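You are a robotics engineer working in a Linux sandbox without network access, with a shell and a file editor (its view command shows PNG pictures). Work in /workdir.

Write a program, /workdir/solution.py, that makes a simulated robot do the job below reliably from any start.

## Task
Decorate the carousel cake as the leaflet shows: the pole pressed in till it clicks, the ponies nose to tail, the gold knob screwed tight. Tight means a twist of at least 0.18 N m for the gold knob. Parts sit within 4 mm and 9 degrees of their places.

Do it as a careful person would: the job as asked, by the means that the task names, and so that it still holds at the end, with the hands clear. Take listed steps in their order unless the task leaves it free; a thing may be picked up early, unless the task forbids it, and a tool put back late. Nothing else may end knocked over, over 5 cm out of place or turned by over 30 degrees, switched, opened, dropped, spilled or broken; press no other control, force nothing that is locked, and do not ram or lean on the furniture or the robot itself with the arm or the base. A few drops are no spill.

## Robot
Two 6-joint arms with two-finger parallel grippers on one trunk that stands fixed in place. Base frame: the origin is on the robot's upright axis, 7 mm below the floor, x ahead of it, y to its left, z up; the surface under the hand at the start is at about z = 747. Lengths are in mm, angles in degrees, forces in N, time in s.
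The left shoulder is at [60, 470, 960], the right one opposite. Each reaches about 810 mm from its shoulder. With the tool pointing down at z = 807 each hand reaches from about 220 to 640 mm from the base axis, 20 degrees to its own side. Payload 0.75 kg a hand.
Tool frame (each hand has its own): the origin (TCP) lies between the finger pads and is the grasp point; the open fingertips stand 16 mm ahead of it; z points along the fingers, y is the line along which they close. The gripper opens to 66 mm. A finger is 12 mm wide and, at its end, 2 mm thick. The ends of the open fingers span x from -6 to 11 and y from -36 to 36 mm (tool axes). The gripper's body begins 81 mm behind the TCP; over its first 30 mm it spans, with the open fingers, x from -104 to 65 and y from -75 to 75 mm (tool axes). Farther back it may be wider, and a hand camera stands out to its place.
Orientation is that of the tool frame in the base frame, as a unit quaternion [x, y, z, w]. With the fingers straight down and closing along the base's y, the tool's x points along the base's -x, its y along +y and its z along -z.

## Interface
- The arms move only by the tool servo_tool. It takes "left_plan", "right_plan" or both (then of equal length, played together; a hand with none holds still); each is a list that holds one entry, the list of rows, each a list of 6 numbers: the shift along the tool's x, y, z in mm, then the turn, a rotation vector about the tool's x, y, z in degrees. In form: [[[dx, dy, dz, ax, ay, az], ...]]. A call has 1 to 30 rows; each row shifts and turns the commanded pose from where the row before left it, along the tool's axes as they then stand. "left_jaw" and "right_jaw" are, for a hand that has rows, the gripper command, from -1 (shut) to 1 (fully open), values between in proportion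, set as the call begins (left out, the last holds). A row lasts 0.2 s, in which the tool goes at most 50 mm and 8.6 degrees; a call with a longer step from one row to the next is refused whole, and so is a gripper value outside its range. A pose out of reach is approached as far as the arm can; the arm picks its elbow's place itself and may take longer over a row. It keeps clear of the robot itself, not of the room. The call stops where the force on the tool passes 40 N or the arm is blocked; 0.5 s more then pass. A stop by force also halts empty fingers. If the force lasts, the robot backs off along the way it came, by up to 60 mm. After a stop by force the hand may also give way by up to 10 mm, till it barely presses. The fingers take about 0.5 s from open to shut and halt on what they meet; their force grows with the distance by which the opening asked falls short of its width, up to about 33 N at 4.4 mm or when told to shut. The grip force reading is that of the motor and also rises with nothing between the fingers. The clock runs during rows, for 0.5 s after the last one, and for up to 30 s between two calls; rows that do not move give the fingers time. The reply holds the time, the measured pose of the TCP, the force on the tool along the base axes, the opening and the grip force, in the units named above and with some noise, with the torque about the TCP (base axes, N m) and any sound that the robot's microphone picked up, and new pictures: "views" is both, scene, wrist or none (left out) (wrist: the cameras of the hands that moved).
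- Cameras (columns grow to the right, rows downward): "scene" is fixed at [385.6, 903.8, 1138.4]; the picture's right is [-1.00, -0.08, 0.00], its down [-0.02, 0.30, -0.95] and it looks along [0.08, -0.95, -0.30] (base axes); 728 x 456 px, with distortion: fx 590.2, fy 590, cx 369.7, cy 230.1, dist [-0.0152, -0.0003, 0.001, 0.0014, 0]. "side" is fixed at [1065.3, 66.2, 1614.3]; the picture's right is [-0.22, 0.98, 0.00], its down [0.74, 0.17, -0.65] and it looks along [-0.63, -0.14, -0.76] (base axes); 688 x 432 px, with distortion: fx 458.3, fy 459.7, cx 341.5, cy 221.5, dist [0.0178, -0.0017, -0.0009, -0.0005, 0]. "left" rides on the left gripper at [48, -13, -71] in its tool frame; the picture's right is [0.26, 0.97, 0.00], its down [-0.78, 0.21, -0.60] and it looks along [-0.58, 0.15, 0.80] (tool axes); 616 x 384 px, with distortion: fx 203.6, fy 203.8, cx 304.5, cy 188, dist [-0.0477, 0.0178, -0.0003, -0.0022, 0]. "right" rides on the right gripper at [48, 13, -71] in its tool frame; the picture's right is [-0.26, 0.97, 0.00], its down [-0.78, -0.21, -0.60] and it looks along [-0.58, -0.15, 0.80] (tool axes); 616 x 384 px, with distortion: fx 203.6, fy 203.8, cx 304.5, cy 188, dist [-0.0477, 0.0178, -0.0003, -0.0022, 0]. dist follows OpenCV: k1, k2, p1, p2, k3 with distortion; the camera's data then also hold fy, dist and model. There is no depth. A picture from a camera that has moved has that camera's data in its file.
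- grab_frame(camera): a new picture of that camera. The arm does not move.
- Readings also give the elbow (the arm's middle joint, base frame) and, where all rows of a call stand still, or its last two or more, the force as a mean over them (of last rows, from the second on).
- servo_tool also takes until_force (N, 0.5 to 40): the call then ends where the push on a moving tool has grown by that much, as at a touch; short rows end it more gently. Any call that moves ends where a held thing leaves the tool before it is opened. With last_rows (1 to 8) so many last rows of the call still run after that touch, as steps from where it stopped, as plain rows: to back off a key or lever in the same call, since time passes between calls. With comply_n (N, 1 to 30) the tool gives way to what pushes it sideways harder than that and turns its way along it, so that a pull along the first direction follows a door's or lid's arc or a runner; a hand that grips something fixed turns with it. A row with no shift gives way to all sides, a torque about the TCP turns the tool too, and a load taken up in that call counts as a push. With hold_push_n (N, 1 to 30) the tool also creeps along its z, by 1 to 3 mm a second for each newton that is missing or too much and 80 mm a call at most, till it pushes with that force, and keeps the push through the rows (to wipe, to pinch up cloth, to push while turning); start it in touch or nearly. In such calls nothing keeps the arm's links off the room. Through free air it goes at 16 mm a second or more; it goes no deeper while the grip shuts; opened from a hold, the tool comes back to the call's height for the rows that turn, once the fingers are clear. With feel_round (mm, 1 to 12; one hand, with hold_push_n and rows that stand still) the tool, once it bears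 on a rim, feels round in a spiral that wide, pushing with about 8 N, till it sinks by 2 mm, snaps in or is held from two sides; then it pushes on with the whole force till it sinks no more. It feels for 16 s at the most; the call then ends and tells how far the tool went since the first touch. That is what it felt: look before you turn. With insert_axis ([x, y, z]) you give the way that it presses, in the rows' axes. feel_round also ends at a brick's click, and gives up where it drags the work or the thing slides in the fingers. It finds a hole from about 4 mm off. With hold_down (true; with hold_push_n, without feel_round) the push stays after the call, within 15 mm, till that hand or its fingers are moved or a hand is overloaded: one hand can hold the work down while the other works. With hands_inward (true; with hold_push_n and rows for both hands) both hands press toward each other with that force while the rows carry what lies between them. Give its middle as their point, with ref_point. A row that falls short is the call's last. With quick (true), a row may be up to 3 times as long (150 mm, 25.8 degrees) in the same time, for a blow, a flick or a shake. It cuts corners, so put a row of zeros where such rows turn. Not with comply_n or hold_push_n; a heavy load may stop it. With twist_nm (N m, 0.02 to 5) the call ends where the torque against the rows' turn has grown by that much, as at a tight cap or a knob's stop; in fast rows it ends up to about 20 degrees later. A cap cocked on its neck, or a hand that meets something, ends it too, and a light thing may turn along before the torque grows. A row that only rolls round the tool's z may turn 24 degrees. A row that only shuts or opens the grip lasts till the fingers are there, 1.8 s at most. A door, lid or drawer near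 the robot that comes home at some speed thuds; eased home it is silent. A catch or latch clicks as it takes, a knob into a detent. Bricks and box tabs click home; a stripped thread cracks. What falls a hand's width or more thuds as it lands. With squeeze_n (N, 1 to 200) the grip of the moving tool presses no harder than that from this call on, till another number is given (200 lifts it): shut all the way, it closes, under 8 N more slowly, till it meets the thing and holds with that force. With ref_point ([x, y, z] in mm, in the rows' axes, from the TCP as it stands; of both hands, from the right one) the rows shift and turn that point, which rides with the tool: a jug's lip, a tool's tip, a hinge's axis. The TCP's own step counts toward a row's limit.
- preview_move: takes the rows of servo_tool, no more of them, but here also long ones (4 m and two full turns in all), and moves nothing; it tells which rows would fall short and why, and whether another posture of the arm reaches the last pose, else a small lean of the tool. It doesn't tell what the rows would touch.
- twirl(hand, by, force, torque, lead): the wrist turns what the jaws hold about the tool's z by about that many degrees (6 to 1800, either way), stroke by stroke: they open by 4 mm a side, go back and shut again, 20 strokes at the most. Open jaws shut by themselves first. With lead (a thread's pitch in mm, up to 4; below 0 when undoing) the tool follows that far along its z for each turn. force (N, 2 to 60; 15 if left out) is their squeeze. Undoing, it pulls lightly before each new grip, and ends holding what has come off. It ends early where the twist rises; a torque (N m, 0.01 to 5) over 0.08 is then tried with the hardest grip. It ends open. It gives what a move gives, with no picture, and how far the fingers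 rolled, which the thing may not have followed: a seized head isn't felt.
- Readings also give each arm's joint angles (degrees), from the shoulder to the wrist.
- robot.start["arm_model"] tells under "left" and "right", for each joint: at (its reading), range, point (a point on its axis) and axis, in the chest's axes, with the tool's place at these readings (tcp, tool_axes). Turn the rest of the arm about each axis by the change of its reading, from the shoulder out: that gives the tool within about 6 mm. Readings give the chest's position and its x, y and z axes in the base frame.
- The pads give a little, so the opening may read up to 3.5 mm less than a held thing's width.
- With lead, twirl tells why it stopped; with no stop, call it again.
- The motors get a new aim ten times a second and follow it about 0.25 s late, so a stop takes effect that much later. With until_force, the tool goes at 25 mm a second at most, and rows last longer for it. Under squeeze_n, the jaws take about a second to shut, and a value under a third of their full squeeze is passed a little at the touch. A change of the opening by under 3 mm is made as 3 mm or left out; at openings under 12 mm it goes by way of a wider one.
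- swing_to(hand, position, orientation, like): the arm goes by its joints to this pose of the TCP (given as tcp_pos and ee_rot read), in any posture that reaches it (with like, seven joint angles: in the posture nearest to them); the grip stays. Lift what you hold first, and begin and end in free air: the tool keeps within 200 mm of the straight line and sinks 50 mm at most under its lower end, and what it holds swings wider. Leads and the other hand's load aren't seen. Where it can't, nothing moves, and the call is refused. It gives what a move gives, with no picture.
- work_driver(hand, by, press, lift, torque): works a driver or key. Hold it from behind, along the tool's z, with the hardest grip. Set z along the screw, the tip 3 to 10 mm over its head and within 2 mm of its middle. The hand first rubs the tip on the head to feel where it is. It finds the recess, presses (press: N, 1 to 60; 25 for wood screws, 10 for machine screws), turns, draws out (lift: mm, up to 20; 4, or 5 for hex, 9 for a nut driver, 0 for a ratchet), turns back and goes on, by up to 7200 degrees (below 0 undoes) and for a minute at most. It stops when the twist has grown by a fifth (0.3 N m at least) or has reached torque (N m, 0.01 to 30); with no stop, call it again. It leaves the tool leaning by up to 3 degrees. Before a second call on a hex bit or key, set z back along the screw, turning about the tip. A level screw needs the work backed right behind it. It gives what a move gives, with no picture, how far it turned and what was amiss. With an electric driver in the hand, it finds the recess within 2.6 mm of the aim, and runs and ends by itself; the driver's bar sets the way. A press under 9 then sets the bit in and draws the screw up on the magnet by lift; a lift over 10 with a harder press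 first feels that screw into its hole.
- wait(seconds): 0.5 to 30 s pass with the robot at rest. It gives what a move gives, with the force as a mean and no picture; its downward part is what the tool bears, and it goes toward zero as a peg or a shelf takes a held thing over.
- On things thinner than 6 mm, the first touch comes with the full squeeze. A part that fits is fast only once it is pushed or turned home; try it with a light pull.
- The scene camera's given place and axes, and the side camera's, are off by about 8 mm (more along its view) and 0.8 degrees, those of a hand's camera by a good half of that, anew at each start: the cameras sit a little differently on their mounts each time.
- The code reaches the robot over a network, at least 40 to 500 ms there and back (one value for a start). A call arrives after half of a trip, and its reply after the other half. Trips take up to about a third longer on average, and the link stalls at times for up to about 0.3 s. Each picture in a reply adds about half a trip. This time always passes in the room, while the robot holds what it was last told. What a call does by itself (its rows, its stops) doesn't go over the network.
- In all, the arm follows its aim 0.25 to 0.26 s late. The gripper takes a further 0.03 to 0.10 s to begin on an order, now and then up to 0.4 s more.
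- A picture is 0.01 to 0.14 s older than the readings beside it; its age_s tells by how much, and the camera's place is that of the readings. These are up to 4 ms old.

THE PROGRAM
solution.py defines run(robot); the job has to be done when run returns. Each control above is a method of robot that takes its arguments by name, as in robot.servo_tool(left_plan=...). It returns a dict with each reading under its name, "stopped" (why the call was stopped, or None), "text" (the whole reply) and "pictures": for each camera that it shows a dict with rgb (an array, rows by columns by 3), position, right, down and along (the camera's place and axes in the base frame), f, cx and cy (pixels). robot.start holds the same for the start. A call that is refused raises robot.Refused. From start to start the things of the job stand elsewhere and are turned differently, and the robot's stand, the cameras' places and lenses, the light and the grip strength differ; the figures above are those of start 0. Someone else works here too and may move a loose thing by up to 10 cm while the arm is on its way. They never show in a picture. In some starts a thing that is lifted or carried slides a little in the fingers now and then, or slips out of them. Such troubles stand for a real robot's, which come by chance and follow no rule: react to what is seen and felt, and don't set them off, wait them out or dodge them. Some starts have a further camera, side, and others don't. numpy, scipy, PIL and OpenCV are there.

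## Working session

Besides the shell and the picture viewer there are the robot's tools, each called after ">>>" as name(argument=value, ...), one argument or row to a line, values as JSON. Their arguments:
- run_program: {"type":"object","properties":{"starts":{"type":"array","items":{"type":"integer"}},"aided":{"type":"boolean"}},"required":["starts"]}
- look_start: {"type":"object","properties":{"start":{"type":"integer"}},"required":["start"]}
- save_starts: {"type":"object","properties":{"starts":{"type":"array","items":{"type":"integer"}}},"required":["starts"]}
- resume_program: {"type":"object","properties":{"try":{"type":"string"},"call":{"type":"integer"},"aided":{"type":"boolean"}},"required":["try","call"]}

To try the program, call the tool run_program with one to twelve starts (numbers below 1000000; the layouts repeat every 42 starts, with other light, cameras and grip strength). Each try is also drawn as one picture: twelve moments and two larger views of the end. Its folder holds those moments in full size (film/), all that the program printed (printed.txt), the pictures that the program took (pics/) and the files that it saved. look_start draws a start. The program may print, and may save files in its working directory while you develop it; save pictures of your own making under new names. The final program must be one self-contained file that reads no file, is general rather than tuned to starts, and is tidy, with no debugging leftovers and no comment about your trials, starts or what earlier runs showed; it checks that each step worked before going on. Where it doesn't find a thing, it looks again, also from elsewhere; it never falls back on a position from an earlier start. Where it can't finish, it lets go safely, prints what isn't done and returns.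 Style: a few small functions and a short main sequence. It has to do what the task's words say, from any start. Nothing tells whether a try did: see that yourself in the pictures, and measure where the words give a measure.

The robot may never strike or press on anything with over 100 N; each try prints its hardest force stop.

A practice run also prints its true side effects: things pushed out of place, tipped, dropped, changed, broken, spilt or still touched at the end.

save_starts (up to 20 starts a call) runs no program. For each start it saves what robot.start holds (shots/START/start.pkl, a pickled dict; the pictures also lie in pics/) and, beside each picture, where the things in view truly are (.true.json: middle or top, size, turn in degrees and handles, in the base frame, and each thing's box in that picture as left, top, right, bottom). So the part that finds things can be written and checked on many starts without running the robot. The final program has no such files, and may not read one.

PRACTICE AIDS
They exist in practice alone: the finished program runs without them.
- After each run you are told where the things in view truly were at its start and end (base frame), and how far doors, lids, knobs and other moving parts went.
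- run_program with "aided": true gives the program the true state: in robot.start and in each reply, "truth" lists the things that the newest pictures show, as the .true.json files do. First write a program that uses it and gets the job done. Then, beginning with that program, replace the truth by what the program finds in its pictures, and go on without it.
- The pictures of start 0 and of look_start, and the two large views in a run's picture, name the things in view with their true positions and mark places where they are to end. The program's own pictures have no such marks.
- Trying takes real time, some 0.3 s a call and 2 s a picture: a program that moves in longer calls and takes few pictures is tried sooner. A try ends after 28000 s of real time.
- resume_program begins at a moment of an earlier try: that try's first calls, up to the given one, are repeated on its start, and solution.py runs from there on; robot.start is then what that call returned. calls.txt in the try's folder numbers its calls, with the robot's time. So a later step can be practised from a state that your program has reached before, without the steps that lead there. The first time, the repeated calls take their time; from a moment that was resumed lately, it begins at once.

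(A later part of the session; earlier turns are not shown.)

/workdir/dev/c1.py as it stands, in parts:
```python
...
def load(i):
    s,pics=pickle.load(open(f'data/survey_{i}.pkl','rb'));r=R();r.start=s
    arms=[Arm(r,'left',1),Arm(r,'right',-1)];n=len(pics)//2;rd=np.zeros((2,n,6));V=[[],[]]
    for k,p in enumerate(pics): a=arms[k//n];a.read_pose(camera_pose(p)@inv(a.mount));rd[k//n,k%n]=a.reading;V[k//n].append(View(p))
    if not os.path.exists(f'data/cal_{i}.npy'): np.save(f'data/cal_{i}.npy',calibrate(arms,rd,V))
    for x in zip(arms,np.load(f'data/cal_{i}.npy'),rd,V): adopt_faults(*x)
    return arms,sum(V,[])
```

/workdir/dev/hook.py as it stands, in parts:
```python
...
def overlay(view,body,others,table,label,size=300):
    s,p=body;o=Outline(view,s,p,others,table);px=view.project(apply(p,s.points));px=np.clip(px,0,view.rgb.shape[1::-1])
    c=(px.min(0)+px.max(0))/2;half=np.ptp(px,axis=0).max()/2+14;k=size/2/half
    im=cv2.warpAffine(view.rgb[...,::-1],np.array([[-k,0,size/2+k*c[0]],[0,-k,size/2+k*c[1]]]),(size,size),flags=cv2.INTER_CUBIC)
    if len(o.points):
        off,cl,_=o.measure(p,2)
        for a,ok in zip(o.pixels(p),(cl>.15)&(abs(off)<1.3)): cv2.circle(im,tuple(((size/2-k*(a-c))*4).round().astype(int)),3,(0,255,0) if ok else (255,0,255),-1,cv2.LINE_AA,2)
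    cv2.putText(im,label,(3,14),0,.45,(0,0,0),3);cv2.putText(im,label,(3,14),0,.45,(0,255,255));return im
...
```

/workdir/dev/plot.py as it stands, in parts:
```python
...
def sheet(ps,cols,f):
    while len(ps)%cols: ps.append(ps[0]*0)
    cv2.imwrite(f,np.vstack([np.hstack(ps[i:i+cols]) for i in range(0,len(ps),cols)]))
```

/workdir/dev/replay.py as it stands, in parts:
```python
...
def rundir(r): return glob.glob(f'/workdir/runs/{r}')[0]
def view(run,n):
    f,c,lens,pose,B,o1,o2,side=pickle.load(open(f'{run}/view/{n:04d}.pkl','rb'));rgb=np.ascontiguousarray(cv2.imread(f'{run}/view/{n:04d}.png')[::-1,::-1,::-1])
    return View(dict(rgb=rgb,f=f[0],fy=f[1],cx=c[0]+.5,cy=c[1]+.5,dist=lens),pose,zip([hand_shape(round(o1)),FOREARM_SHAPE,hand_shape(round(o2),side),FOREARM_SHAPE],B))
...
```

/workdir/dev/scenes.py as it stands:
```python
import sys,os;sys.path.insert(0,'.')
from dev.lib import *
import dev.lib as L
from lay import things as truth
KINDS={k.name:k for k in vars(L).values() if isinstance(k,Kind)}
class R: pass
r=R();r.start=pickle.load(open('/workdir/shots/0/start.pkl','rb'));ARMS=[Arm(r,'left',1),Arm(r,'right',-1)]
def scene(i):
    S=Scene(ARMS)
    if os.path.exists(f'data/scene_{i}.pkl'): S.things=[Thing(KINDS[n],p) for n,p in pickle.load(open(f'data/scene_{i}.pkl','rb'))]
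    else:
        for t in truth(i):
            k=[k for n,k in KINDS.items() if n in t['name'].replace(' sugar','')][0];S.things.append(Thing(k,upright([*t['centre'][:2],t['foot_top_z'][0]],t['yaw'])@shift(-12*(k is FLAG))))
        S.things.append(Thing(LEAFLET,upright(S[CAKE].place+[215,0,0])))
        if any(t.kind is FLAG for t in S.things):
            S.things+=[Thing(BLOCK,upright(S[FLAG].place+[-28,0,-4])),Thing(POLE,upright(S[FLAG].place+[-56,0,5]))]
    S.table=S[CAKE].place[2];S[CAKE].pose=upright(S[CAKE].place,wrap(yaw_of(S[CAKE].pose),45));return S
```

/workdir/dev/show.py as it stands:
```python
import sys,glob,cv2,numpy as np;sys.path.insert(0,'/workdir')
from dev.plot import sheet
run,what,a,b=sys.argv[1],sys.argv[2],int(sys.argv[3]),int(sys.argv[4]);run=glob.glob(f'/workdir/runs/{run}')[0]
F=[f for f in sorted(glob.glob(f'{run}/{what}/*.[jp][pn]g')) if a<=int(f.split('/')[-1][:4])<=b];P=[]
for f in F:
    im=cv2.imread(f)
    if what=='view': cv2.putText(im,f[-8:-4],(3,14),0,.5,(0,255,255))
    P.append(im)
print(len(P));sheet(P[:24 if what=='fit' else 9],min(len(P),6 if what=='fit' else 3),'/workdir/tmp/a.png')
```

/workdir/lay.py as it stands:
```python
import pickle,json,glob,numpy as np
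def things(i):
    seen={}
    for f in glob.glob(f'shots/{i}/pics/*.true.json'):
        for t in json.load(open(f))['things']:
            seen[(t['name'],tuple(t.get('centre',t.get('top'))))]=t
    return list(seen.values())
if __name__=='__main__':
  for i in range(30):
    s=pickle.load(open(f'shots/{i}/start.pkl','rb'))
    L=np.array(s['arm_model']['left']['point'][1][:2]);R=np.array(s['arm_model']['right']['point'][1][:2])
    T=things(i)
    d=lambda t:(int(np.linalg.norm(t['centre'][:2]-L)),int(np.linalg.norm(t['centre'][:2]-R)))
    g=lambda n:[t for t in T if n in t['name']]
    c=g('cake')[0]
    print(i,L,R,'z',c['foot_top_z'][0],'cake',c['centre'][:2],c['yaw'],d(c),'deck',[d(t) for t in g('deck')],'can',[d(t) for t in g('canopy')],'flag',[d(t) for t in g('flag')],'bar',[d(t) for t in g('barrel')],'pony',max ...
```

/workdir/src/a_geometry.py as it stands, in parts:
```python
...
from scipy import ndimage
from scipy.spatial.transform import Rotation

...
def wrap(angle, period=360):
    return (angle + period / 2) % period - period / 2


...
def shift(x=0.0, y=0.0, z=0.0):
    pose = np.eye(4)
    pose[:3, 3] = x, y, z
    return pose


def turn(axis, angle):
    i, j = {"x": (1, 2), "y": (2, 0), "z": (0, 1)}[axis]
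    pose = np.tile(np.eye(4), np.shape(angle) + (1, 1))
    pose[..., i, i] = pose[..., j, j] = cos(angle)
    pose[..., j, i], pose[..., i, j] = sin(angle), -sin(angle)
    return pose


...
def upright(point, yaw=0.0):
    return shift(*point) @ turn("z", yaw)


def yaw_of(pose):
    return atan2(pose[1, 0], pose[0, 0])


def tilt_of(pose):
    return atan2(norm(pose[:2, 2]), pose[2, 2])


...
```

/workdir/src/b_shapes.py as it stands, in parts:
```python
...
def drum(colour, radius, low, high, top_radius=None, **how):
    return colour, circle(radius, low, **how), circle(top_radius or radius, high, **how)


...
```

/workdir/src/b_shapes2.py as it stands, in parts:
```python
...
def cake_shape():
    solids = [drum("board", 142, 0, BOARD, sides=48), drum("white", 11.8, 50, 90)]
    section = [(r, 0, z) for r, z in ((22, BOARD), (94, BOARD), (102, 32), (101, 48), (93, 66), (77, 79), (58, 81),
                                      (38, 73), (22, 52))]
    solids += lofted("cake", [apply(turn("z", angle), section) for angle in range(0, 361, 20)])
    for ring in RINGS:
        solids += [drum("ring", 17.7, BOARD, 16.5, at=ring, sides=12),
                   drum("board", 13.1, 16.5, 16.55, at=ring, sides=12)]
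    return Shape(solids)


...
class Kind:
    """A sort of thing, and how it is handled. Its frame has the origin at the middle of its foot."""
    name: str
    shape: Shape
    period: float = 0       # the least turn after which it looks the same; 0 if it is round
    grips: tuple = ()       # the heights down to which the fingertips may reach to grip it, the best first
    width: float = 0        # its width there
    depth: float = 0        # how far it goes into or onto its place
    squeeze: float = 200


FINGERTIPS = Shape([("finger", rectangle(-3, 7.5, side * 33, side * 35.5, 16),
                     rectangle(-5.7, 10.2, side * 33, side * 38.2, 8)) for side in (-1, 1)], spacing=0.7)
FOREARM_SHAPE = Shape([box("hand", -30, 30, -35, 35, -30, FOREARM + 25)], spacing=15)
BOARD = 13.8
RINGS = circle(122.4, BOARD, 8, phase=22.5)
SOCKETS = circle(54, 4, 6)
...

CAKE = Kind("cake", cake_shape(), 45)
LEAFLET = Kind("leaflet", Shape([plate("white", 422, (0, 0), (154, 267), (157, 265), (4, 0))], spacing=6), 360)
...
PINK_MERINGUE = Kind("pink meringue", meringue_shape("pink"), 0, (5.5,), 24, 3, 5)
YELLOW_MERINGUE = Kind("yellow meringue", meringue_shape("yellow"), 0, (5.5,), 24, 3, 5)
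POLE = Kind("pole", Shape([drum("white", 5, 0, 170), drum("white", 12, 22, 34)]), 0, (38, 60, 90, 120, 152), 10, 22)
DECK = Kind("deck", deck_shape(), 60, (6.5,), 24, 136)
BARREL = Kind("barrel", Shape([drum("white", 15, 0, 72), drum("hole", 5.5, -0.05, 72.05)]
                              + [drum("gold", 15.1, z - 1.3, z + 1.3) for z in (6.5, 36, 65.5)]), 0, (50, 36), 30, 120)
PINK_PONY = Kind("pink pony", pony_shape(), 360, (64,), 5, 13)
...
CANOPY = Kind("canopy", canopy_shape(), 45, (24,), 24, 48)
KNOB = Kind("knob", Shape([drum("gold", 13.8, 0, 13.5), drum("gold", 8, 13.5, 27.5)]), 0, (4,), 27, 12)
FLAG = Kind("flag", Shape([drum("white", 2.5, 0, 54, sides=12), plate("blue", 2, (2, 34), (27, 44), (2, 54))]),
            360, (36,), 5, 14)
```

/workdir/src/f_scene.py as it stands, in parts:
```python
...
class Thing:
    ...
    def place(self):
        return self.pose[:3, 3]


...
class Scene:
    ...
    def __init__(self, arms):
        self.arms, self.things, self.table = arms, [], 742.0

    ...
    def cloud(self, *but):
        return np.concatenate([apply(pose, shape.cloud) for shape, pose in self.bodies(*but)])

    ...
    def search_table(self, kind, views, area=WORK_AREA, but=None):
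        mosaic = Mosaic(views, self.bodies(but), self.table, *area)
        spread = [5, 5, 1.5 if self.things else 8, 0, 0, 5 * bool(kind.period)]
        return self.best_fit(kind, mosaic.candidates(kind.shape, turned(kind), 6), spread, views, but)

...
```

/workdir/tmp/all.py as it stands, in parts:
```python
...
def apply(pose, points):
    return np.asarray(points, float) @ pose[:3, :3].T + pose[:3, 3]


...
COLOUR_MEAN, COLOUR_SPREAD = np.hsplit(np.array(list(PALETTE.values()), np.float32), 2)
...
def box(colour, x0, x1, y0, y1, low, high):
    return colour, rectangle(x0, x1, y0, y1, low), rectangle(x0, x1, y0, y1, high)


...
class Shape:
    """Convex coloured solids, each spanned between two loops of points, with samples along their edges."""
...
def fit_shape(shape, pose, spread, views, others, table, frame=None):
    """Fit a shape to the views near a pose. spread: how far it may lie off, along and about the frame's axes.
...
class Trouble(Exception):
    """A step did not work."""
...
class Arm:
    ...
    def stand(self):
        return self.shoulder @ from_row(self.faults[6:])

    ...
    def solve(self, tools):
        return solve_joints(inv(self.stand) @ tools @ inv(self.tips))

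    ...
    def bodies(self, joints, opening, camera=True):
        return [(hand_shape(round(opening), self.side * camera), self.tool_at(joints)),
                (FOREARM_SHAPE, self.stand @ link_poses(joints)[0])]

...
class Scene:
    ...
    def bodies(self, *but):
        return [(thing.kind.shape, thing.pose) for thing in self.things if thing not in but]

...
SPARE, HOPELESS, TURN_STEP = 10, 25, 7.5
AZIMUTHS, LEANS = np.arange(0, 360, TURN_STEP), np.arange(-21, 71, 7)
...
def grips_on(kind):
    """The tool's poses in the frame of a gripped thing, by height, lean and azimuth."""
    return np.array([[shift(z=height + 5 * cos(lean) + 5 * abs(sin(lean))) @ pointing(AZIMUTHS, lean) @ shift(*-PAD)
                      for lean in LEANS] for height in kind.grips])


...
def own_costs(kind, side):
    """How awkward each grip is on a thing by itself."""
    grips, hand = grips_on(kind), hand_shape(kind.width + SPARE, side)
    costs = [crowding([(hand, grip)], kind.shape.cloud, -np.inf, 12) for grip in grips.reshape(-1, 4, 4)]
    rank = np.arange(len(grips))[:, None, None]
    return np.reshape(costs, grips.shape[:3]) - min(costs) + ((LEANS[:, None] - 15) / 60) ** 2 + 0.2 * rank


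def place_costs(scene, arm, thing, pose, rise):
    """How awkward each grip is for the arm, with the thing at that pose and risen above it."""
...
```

```bash
cd /workdir && cat dev/lib.py dev/plot.py dev/c1.py && python - <<'E'
import re
p='src/b_shapes2.py';s=open(p).read()
s=s.replace('''CAKE = Kind("cake"''','''PLINTH = Kind("robot's plinth", Shape([box("hand", 110, 190, -600, 600, 790, 835)], spacing=10))
CAKE = Kind("cake"''')
open(p,'w').write(s)
p='src/f_scene.py';s=open(p).read()
s=s.replace("self.arms, self.things, self.table = arms, [], 742.0","self.arms, self.things, self.table = arms, [Thing(PLINTH, np.eye(4))], 742.0")
s=s.replace("1.5 if self.things else 8","8 if kind is CAKE else 1.5")
open(p,'w').write(s)
E
cat > src/h_route.py <<'E'


def free_spots(scene, thing):
    """Poses on the table beside the cake, clear of everything else, at which a thing can change hands."""
    points = scene.cloud(thing)
    spots = scene[CAKE].place + np.mgrid[-220:60:15, -320:321:15, 0:1].reshape(3, -1).T
    room = np.minimum(KDTree(points[:, :2]).query(spots[:, :2])[0] - thing.kind.shape.size[0] / 2,
                      2 * (spots[:, 0] - spots[0, 0]))
    spots, room = spots[room > 12], room[room > 12]
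    spans = np.array([norm((spots - arm.stand[:3, 3])[:, :2], axis=1) for arm in scene.arms])
    best = {(np.max(spans + [[bias], [-bias]], axis=0) - 2 * np.minimum(room, 60)).argmin() for bias in (-70, 0, 70)}
    return [upright(spots[index]) for index in best]


def move_costs(costs, own, station, yaw):
    """From a station and yaw of the thing: the cost of one move, by arm, end station, end yaw and grip.

    A move within a station turns the thing where it stands, so the grip must suit every yaw on the way.
    """
    ends, half = costs + 1, len(AZIMUTHS) // 2
    ahead, behind = np.split(np.roll(costs[:, station], -yaw, 1), [half], axis=1)
    arcs = [np.maximum.accumulate(ahead, 1), np.maximum.accumulate(behind[:, ::-1], 1)[:, ::-1]]
    ends[:, station] = np.roll(np.concatenate(arcs, 1) + abs(wrap(AZIMUTHS))[:, None] / 200, yaw, 1)
    return ends + (own + costs[:, station, yaw] + 1.5)[:, None, None]


def best_moves(scene, thing, stations, goal):
    """The least cost of moving a thing from the first station (base, pose) to the goal, and the first move."""
    kind, yaws = thing.kind, range(len(AZIMUTHS))
    own = np.array([own_costs(kind, arm.side).ravel() for arm in scene.arms], np.float32)
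    costs = [[place_costs(scene, arm, thing, pose, kind.depth + 6 if number == goal else 25)
              for number, (_, pose) in enumerate(stations)] for arm in scene.arms]
    costs = np.stack([np.roll(costs, -yaw, -1).reshape(2, len(stations), -1) for yaw in yaws], 2).astype(np.float32)
    steps = np.array([[move_costs(costs, own, station, yaw).min((0, 3)) for yaw in yaws]
                      for station in range(len(stations))])
    remaining = np.full(steps.shape[:2], np.inf)
    remaining[goal, AZIMUTHS % (kind.period or TURN_STEP) == 0] = 0
    for _ in range(3):
        remaining = np.minimum(remaining, (steps + remaining).min((2, 3)))
    yaw = round(yaw_of(inv(stations[0][1]) @ thing.pose) / TURN_STEP)
    total = move_costs(costs, own, 0, yaw) + remaining[..., None]
    arm, station, yaw, grip = np.unravel_index(total.argmin(), total.shape)
    base, pose = stations[station]
    return total.min(), (scene.arms[arm], grips_on(kind).reshape(-1, 4, 4)[grip], base, pose @ turn("z", AZIMUTHS[yaw]))


def next_move(scene, thing, base, goal):
    """Arm, grip, base and pose for the next move of a thing on its way to the goal."""
    arrived = norm(thing.place - goal[:3, 3]) < 3 and tilt_of(thing.pose) < 7
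    stations = [(thing.base, thing.pose)] * (not arrived) + [(base, goal)]
    cost, move = best_moves(scene, thing, stations, len(stations) - 1)
    if cost > 7 and thing.kind.stands:
        spots = [(None, spot) for spot in free_spots(scene, thing)]
        cost, move = best_moves(scene, thing, stations + spots, len(stations) - 1)
    if cost > 2 * HOPELESS:
        raise Trouble(f"no hand can bring the {thing.kind.name} to its place")
    return move
E
python - <<'E'
p='/workdir/src/a_geometry.py';s=open(p).read()
s=s.replace("from scipy.spatial.transform","from scipy.spatial import KDTree\nfrom scipy.spatial.transform")
open(p,'w').write(s)
p='/workdir/src/b_shapes2.py';s=open(p).read()
s=s.replace('''    squeeze: float = 200
''','''    squeeze: float = 200

    @property
    def stands(self):
        """Whether it can stand on the bare table."""
        return self.width > 20
''')
open(p,'w').write(s)
p='/workdir/dev/scenes.py';s=open(p).read()
s=s.replace("S.things=[Thing(KINDS[n]","S.things+=[Thing(KINDS[n]")
open(p,'w').write(s)
E
cat > dev/p3.py <<'E'
import sys;sys.path.insert(0,'.')
from dev.scenes import *
COST=[0];_B=L.best_moves
def bm(*a): r=_B(*a);COST[0]=r[0];return r
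L.best_moves=bm
def sim(S,t,G,label):
    o=''
    for n in range(5):
        try: arm,grip,base,pose=L.next_move(S,t,S[CAKE],G)
        except Trouble: o+='FAIL%.0f'%COST[0];break
        if n==0: o+='%.0f'%COST[0]
        sw=norm(pose[:3,3]-t.place)<3;o+=(arm.name[0] if sw else arm.name[0].upper())
        if t.kind.depth>3: o+='%d'%round(180-tilt_of(grip))
        t.pose=pose
        if norm(pose[:3,3]-G[:3,3])<1 and (not t.kind.period or abs(wrap(yaw_of(inv(G)@pose),t.kind.period))<1): break
    t.pose=G;t.base=S[CAKE];print(label+':'+o,end=' ',flush=True)
if __name__=='__main__':
  for i in map(int,sys.argv[1:]):
    S=scene(i);c=S[CAKE];C0=c.pose;t0=time.time();print(i,C0[:2,3].round(),end=' ')
    for k in (3,4,5,2,0,7,1,6):
        if k==0: S.move(c,shift(max(350-C0[0,3],-150))@C0)
        m=min((t for t in S.things if t.kind is (YELLOW_MERINGUE,PINK_MERINGUE)[k%2] and not t.base),key=lambda t:norm(t.place-C0[:3,3]+[200,0,0]))
        sim(S,m,c.pose@shift(*RINGS[k]),'m%d'%k)
    S.move(c,shift(-30)@C0);C=c.pose
    for kind,z in((POLE,68),(DECK,102),(BARREL,118),(PINK_PONY,0),(CANOPY,190),(KNOB,226),(FLAG,240)):
        if kind is PINK_PONY:
            for k in (0,1,5,2,4,3):
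                P=[t for t in S.things if 'pony' in t.kind.name and t.base is not c];sim(S,min(P,key=lambda t:t.place[0]),C@shift(z=102)@upright(SOCKETS[k],60*k+90),'p%d'%k)
        else: sim(S,S[kind],C@shift(z=z)@turn('z',-90*(kind is FLAG)),kind.name)
    print('%.0fs'%(time.time()-t0))
E
export OMP_NUM_THREADS=1 OPENBLAS_NUM_THREADS=1; (python dev/p3.py 0 1 2 3 4 5 > tmp/o1 2>&1 & python dev/p3.py 6 7 8 9 10 11 > tmp/o2 2>&1; wait); cat tmp/o1 tmp/o2
```

```text
import glob,pickle,sys,time
exec(compile(''.join(open(f).read() for f in sorted(glob.glob('/workdir/src/*.py'))),'/workdir/tmp/all.py','exec'))
open('/workdir/tmp/all.py','w').write(''.join(open(f).read() for f in sorted(glob.glob('/workdir/src/*.py'))))
np.set_printoptions(precision=2,suppress=True,linewidth=170)
from dev.plot import sheet,panel
def overlay(view,bodies,table,size=400,others=[],centre=None,half=None,label=''):
    O=[(Outline(view,s,p,others+[b for b in bodies if b[1] is not p],table),p) for s,p in bodies];O=[(o,p) for o,p in O if len(o.points)]
    px=np.concatenate([o.pixels(p) for o,p in O]) if O else np.array([[100,0],[500,384.]])
    c=(px.min(0)+px.max(0))/2 if centre is None else view.project(np.array(centre,float));half=half or np.ptp(px,axis=0).max()/2+8;s=size/2/half
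    im=cv2.warpAffine(view.rgb[...,::-1],np.array([[-s,0,size/2+s*c[0]],[0,-s,size/2+s*c[1]]]),(size,size),flags=cv2.INTER_CUBIC)
    for o,p in O:
        off,cl,_=o.measure(p,2)
        for a,ok in zip(o.pixels(p),(cl>.15)&(abs(off)<1.3)): cv2.circle(im,tuple(((size/2-s*(a-c))*4).round().astype(int)),4,(0,255,0) if ok else (255,0,255),-1,cv2.LINE_AA,2)
    cv2.putText(im,label,(3,14),0,.45,(0,0,0),3);cv2.putText(im,label,(3,14),0,.45,(0,255,255));return im
import numpy as np,cv2
def panel(series,title,w=560,h=300):
    im=np.full((h,w,3),255,np.uint8);cols=[(0,0,0),(0,0,220),(0,150,0),(220,0,0),(0,160,220),(200,0,200)]
    lo=min(np.min(s) for s in series);hi=max(np.max(s) for s in series)+1e-9
    for s,c in zip(series,cols):
        p=np.c_[np.linspace(5,w-5,len(s)),h-10-(np.array(s)-lo)/(hi-lo)*(h-35)].round().astype(np.int32)
        cv2.polylines(im,[p],False,c,1,cv2.LINE_AA)
        for a in p: cv2.circle(im,tuple(map(int,a)),1,c,-1)
    cv2.putText(im,f'{title} [{lo:.2f},{hi:.2f}]',(5,15),0,0.5,(0,0,0));return im
def sheet(ps,cols,f):
    while len(ps)%cols: ps.append(ps[0]*0)
    cv2.imwrite(f,np.vstack([np.hstack(ps[i:i+cols]) for i in range(0,len(ps),cols)]))
import sys,os;sys.path.insert(0,'.')
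from dev.lib import *
class R: pass
def load(i):
    s,pics=pickle.load(open(f'data/survey_{i}.pkl','rb'));r=R();r.start=s
    arms=[Arm(r,'left',1),Arm(r,'right',-1)];n=len(pics)//2;rd=np.zeros((2,n,6));V=[[],[]]
    for k,p in enumerate(pics): a=arms[k//n];a.read_pose(camera_pose(p)@inv(a.mount));rd[k//n,k%n]=a.reading;V[k//n].append(View(p))
    if not os.path.exists(f'data/cal_{i}.npy'): np.save(f'data/cal_{i}.npy',calibrate(arms,rd,V))
    for x in zip(arms,np.load(f'data/cal_{i}.npy'),rd,V): adopt_faults(*x)
    return arms,sum(V,[])
0 [466.   8.] m3:3L m4:3R m5:3R m2:7RL m0:13RL m7:5R m1:10RL m6:3R pole:3L14 deck:4L28 barrel:3R35 p0:3R28 p1:5R35 p5:3R14 p2:3R28 p4:3R21 p3:3R21 canopy:3L28 knob:4L28 flag:3L35 30s
1 [431.  30.] m3:5L m4:3R m5:3R m2:7RL m0:39RL m7:5R m1:11RL m6:3R pole:3L14 deck:4L28 barrel:3R28 p0:3R28 p1:5R42 p5:3R14 p2:3R28 p4:3R14 p3:3R21 canopy:3L14 knob:4L28 flag:3L21 28s
2 [ 475. -194.] m3:3R m4:4R m5:3R m2:4R m0:4R m7:3R m1:4R m6:8LR pole:5L63 deck:13l35l35l35l35l35 barrel:3R14 p0:3R14 p1:3R14 p5:3R14 p2:3R14 p4:3R14 p3:3R21 canopy:3R35 knob:3R28 flag:5L70 25s
3 [456.  53.] m3:5R m4:4R m5:3R m2:6RL m0:8RL m7:7R m1:7RL m6:3R pole:3L14 deck:4L28 barrel:3R35 p0:4R35 p1:7R56l21 p5:3R28 p2:3R35 p4:3R21 p3:3R21 canopy:3L14 knob:3L14 flag:3L21 26s
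4 [ 468. -151.] m3:3R m4:4R m5:4R m2:5R m0:4R m7:3R m1:8RL m6:4R pole:4L49 deck:6L49 barrel:3R7 p0:3R14 p1:3R14 p5:3R14 p2:3R14 p4:3R14 p3:3R21 canopy:3L56 knob:4L56 flag:5L63 20s
5 [ 477. -125.] m3:3R m4:3R m5:4R m2:7RL m0:4R m7:4R m1:6R m6:3R pole:4L42 deck:5L49 barrel:3R14 p0:3R14 p1:3R28 p5:3R14 p2:3R7 p4:3R14 p3:3R21 canopy:3L56 knob:5L49 flag:4L56 20s
6 [497. -19.] m3:4R m4:3R m5:3R m2:7RL m0:12RL m7:4R m1:10RL m6:4R pole:3L35 deck:4L42 barrel:3R28 p0:3R28 p1:4R42 p5:3R14 p2:3R28 p4:3R21 p3:3R21 canopy:3L35 knob:4L28 flag:3L42 24s
7 [467. -69.] m3:3R m4:3R m5:3R m2:6RL m0:7R m7:4R m1:7RL m6:3R pole:3L35 deck:4L42 barrel:3R14 p0:3R14 p1:3R28 p5:3R14 p2:3R21 p4:3R14 p3:3R21 canopy:3L42 knob:4L35 flag:3L49 24s
8 [434. -34.] m3:3L m4:3R m5:3R m2:3L m0:17RRL m7:5R m1:9RL m6:3R pole:3L21 deck:4L28 barrel:3R35 p0:3R14 p1:3R28 p5:3R14 p2:3R21 p4:3R14 p3:3R21 canopy:3L28 knob:3R14 flag:3L35 24s
9 [ 462. -122.] m3:4R m4:4R m5:4R m2:7RL m0:5R m7:3R m1:6R m6:4R pole:3L42 deck:6L49 barrel:3R7 p0:3R14 p1:3R14 p5:3R14 p2:3R7 p4:3R14 p3:3R21 canopy:3L49 knob:6L49 flag:4L56 20s
10 [ 482. -114.] m3:3R m4:3R m5:3R m2:7R m0:5R m7:4R m1:6R m6:3R pole:3L42 deck:5L49 barrel:3R14 p0:3R14 p1:3R21 p5:3R14 p2:3R21 p4:3R14 p3:3R21 canopy:3L49 knob:5L49 flag:4L56 15s
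11 [425.   2.] m3:4R m4:3R m5:4R m2:7RL m0:32RL m7:5R m1:30RL m6:4R pole:3L7 deck:4L28 barrel:3R21 p0:3R21 p1:4R42 p5:3R14 p2:3R21 p4:3R14 p3:3R21 canopy:3L21 knob:3L14 flag:3L28 28s
```

```bash
cd /workdir && cat > dev/top.py <<'E'
import sys;sys.path.insert(0,'.')
from dev.scenes import *
def top(S,extra=[],label=''):
    im=np.full((480,640,3),255,np.uint8);f=lambda p:np.c_[250-p[:,1]*.55,530-p[:,0]*.55]
    for s,p in S.bodies()+extra:
        for c,col in zip(s.corners,s.colours):
            m=COLOUR_MEAN[col];g=m[0]+(m[2]-m[1])/3;rgb=np.exp([g-m[2],g,g+m[1]])*.8
            cv2.polylines(im,[cv2.convexHull(f(apply(p,c)).round().astype(np.int32))],True,rgb.tolist(),1,cv2.LINE_AA)
    cv2.putText(im,label,(3,14),0,.5,(0,0,0));return im
if __name__=='__main__':
    P=[]
    for i in map(int,sys.argv[1:]):
        S=scene(i);X=[]
        for t in S.things:
            if 'mer' in t.kind.name:
                c=place_costs(S,ARMS[1],t,t.pose,25)+own_costs(t.kind,-1);ix=np.unravel_index(c.argmin(),c.shape)
                if c.min()>3: print(i,t.kind.name,t.place,'%.1f'%c.min(),LEANS[ix[1]],AZIMUTHS[ix[2]],norm(t.place[:2]-[60,-470]));X+=ARMS[1].bodies(ARMS[1].solve(t.pose@grips_on(t.kind)[ix]),34)[:1]
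        P.append(top(S,X,str(i)))
    sheet(P,2,'tmp/a.png')
E
python dev/top.py 1 11 0 8; python - <<'E'
import sys;sys.path.insert(0,'/workdir')
from dev.p3 import *
S=scene(2);S.things=[t for t in S.things if 'mer' not in t.kind.name];C=S[CAKE].pose=shift(-30)@S[CAKE].pose;S[POLE].pose=C@shift(z=68);t=S[DECK]
for n in range(4):
    print(t.place,yaw_of(t.pose),[p[:2,3] for p in free_spots(S,t)]);a,g,b,p=L.next_move(S,t,S[CAKE],C@shift(z=102));print(COST,a.name);t.pose=p
E
```

```text
1 yellow meringue [ 541.09 -144.32  728.51] 26.6 -7 247.5 580.9585651971827
8 yellow meringue [370.18 425.4  735.07] inf -21 0.0 947.6053036436564
[583.82  58.81 746.65] -22.073006650353552 [array([ 285.26, -363.84])]
[np.float64(13.007889032363892)] left
[583.82  58.81 746.65] 0.4269933496501236 [array([ 285.26, -363.84])]
[np.float64(12.761289119720459)] left
[583.82  58.81 746.65] -14.573006650352685 [array([ 285.26, -363.84])]
[np.float64(12.749290227890015)] left
[583.82  58.81 746.65] 0.42699334965012514 [array([ 285.26, -363.84])]
[np.float64(12.761289119720459)] left/workdir/dev/top.py:8: RuntimeWarning: invalid value encountered in cast
  cv2.polylines(im,[cv2.convexHull(f(apply(p,c)).round().astype(np.int32))],True,rgb.tolist(),1,cv2.LINE_AA)
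```

View /workdir/tmp/a.png

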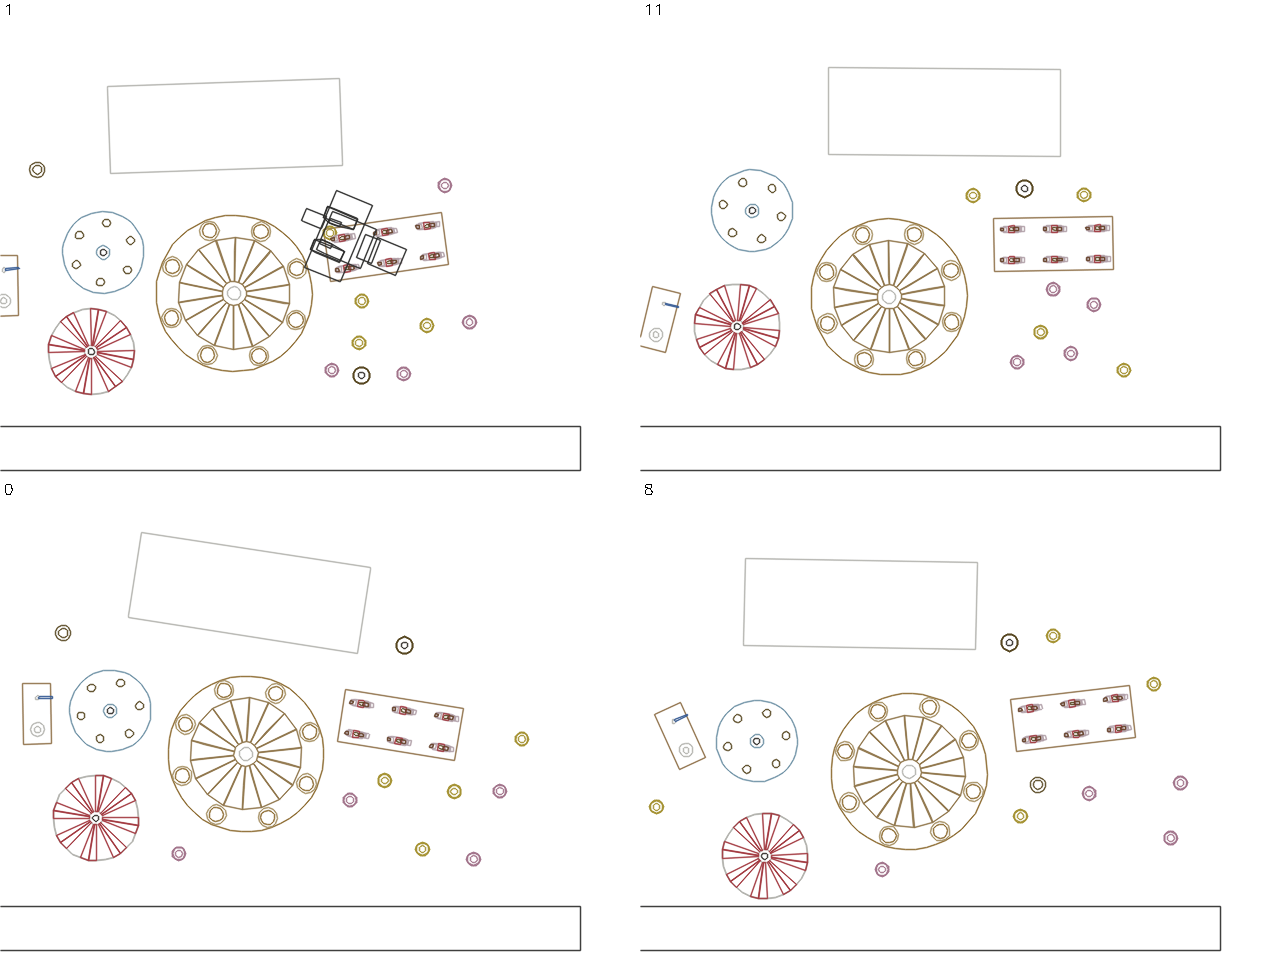

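```bash
cd /workdir && python - <<'E'
import sys;sys.path.insert(0,'/workdir')
from lay import *
L=np.array([60,470]);R=np.array([60,-470])
for i in range(30):
    T=things(i);g=lambda n:[np.array(t['centre'][:2]) for t in T if n in t['name']];d=lambda p:'(%d,%d) L%d R%d'%(*p,np.linalg.norm(p-L),np.linalg.norm(p-R))
    c=g('cake')[0]
    print(i,'cake',d(c),'deck',*map(d,g('deck')),'can',*map(d,g('canopy')),'front',*[(m-c).astype(int) for m in g('mer') if m[1]-c[1]>-165],'far',int(max(np.linalg.norm(m-R) for m in g('mer'))))
E
```

```text
0 cake (463,13) L609 R629 deck (539,260) L523 R873 can (344,285) L338 R806 front [-182  121] far 643
1 cake (436,29) L579 R624 deck (511,268) L494 R864 can (330,290) L324 R806 front far 450
2 cake (473,-195) L782 R496 deck (583,57) L666 R742 can (380,114) L478 R665 front [-185  105] far 481
3 cake (458,52) L577 R656 deck (520,306) L488 R902 can (325,296) L317 R810 front [-200  -82] far 485
4 cake (466,-148) L739 R518 deck (583,97) L642 R771 can (335,140) L429 R669 front far 657
5 cake (474,-122) L722 R540 deck (523,171) L551 R790 can (332,145) L423 R672 front [-195  107] far 643
6 cake (492,-25) L657 R620 deck (644,229) L631 R910 can (365,235) L385 R768 front far 399
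7 cake (468,-72) L678 R569 deck (496,183) L521 R785 can (296,185) L370 R696 front [-192  -57] far 474
8 cake (437,-31) L627 R578 deck (491,246) L485 R835 can (283,231) L326 R735 front [-178   49] far 648
9 cake (464,-115) L710 R537 deck (623,124) L660 R818 can (444,149) L500 R728 front [-203   39] far 442
10 cake (488,-115) L724 R556 deck (573,129) L615 R788 can (360,173) L422 R709 front far 565
11 cake (420,7) L586 R597 deck (573,258) L555 R890 can (362,283) L355 R811 front far 566
12 cake (487,26) L616 R654 deck (544,300) L512 R909 can (345,308) L327 R828 front far 472
13 cake (494,36) L613 R666 deck (589,289) L559 R925 can (352,285) L345 R809 front [-172  115] far 674
14 cake (460,-101) L697 R544 deck (530,154) L566 R781 can (338,197) L389 R722 front far 529
15 cake (495,-78) L699 R585 deck (655,187) L658 R886 can (416,180) L459 R741 front [-171   63] [-213 -143] far 581
16 cake (414,40) L556 R620 deck (498,305) L468 R890 can (294,295) L292 R799 front far 607
17 cake (488,-27) L655 R615 deck (558,234) L551 R862 can (369,228) L392 R763 front far 670
18 cake (437,-78) L665 R543 deck (536,176) L559 R802 can (338,187) L396 R713 front far 404
19 cake (429,-101) L679 R521 deck (529,145) L570 R773 can (339,200) L388 R725 front [-176  -89] far 383
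20 cake (483,9) L625 R639 deck (537,263) L519 R874 can (334,256) L347 R775 front far 615
21 cake (448,-73) L667 R555 deck (533,174) L557 R799 can (340,193) L393 R719 front far 655
22 cake (489,-128) L735 R548 deck (552,119) L604 R767 can (352,168) L420 R701 front far 424
23 cake (498,-91) L711 R579 deck (575,177) L592 R826 can (371,283) L362 R814 front far 665
24 cake (503,16) L634 R657 deck (637,260) L614 R930 can (417,277) L405 R827 front far 465
25 cake (499,18) L630 R656 deck (585,308) L549 R938 can (385,349) L346 R881 front far 630
26 cake (474,-89) L695 R562 deck (505,180) L531 R787 can (320,149) L413 R671 front far 707
27 cake (500,-104) L723 R572 deck (570,145) L604 R798 can (346,188) L401 R717 front far 601
28 cake (525,-13) L670 R651 deck (603,234) L592 R889 can (414,248) L417 R800 front [ 172 -139] [-183 -153] far 711
29 cake (504,-33) L670 R622 deck (601,229) L592 R883 can (378,257) L382 R793 front far 457
```

```bash
cd /workdir && ls runs/012_start7/view/*.png | head -12 | tr '\n' ' '; python dev/show.py '012*' view 0 70
```

```text
runs/012_start7/view/0046.png runs/012_start7/view/0048.png runs/012_start7/view/0050.png runs/012_start7/view/0052.png runs/012_start7/view/0054.png runs/012_start7/view/0055.png runs/012_start7/view/0067.png runs/012_start7/view/0068.png runs/012_start7/view/0071.png runs/012_start7/view/0073.png runs/012_start7/view/0075.png runs/012_start7/view/0077.png 8
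```

View /workdir/tmp/a.png

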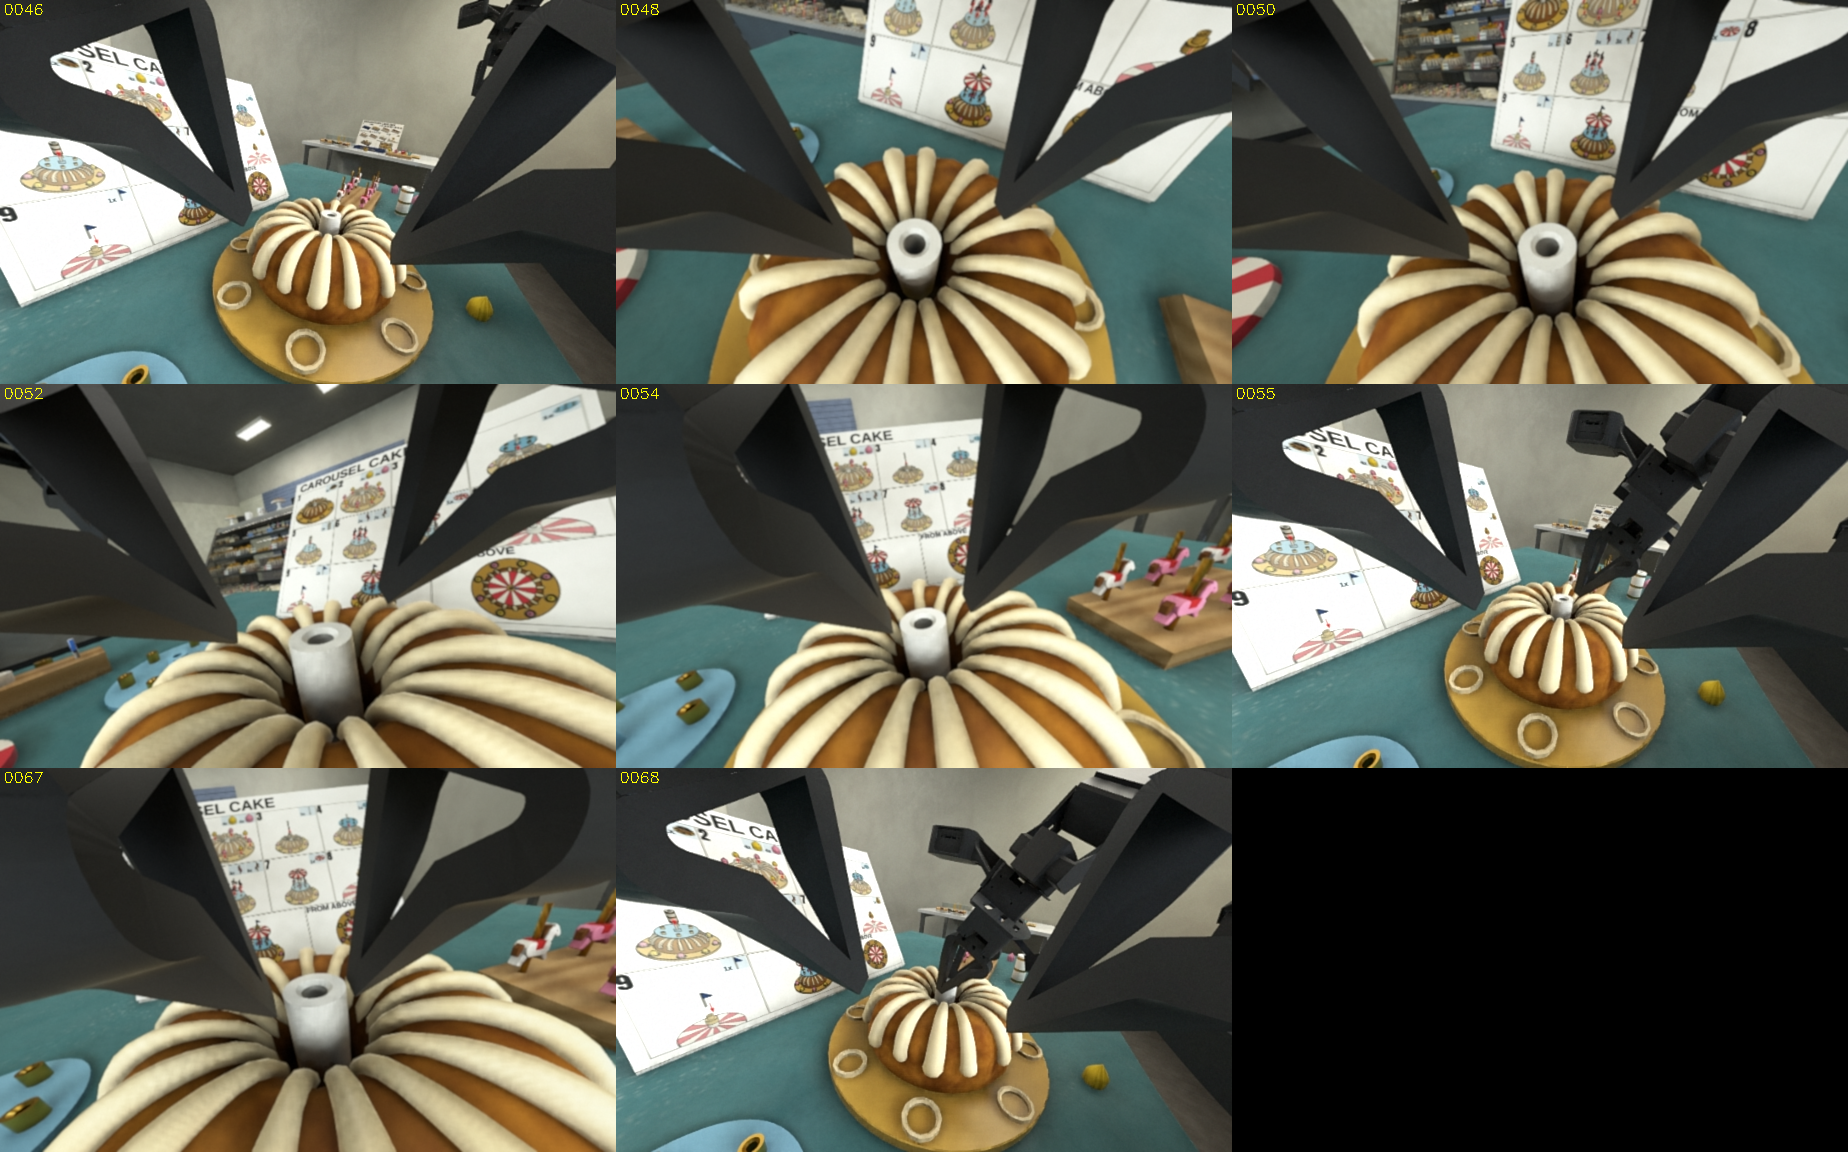

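```bash
cd /workdir && python - <<'E'
def sub(p,a,b):
    s=open(p).read();assert a in s,(p,a);open(p,'w').write(s.replace(a,b))
sub('src/b_shapes.py','''    "gold":''','''    "grey": (4.95, 0.02, 0.06, 0.50, 0.06, 0.08),
    "gold":''')
sub('src/b_shapes2.py','drum("white", 11.8, 50, 90)]','drum("grey", 11.8, 50, 90), drum("hole", 5.5, 90, 90.05)]')
E
cat > dev/ed.py <<'E'
def sub(p,a,b):
    import glob;p=glob.glob('/workdir/'+p)[0];s=open(p).read();assert s.count(a)==1,(p,a,s.count(a));open(p,'w').write(s.replace(a,b))
E
python - <<'E'
import sys;sys.path.insert(0,'/workdir')
from dev.replay import *
run=rundir('012*');D=pickle.load(open(run+'/state_44.pkl','rb'));T=[(KINDS[n].shape,p) for n,p,_ in D['things']];P=[]
for n in (46,48,50,52,54,67):
    v=view(run,n);p,seen=fit_shape(*T[0],[2,2,.5,0,0,2],[v],T[1:],D['table']);print(n,seen,(p-T[0][1])[:3,3],yaw_of(p));P.append(overlay(v,(T[0][0],p),T[1:],D['table'],str(n),600)[100:500])
sheet(P,3,'tmp/a.png')
E
```

```text
46 0.7177914110429447 [ 0.33  0.29 -0.29] -0.21552158679967018
48 0.4421768707482993 [ 1.86  0.96 -1.42] -1.3678601758380753
50 0.2644628099173554 [-0.23  1.12 -0.45] -0.5539517297786273
52 0.375 [0.01 0.97 0.49] -0.06065982838497124
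54 0.3548387096774194 [ 1.47  1.54 -0.41] -0.35167942831563637
67 0.35766423357664234 [-0.3  -1.03  0.32] -0.3595619114105654
```

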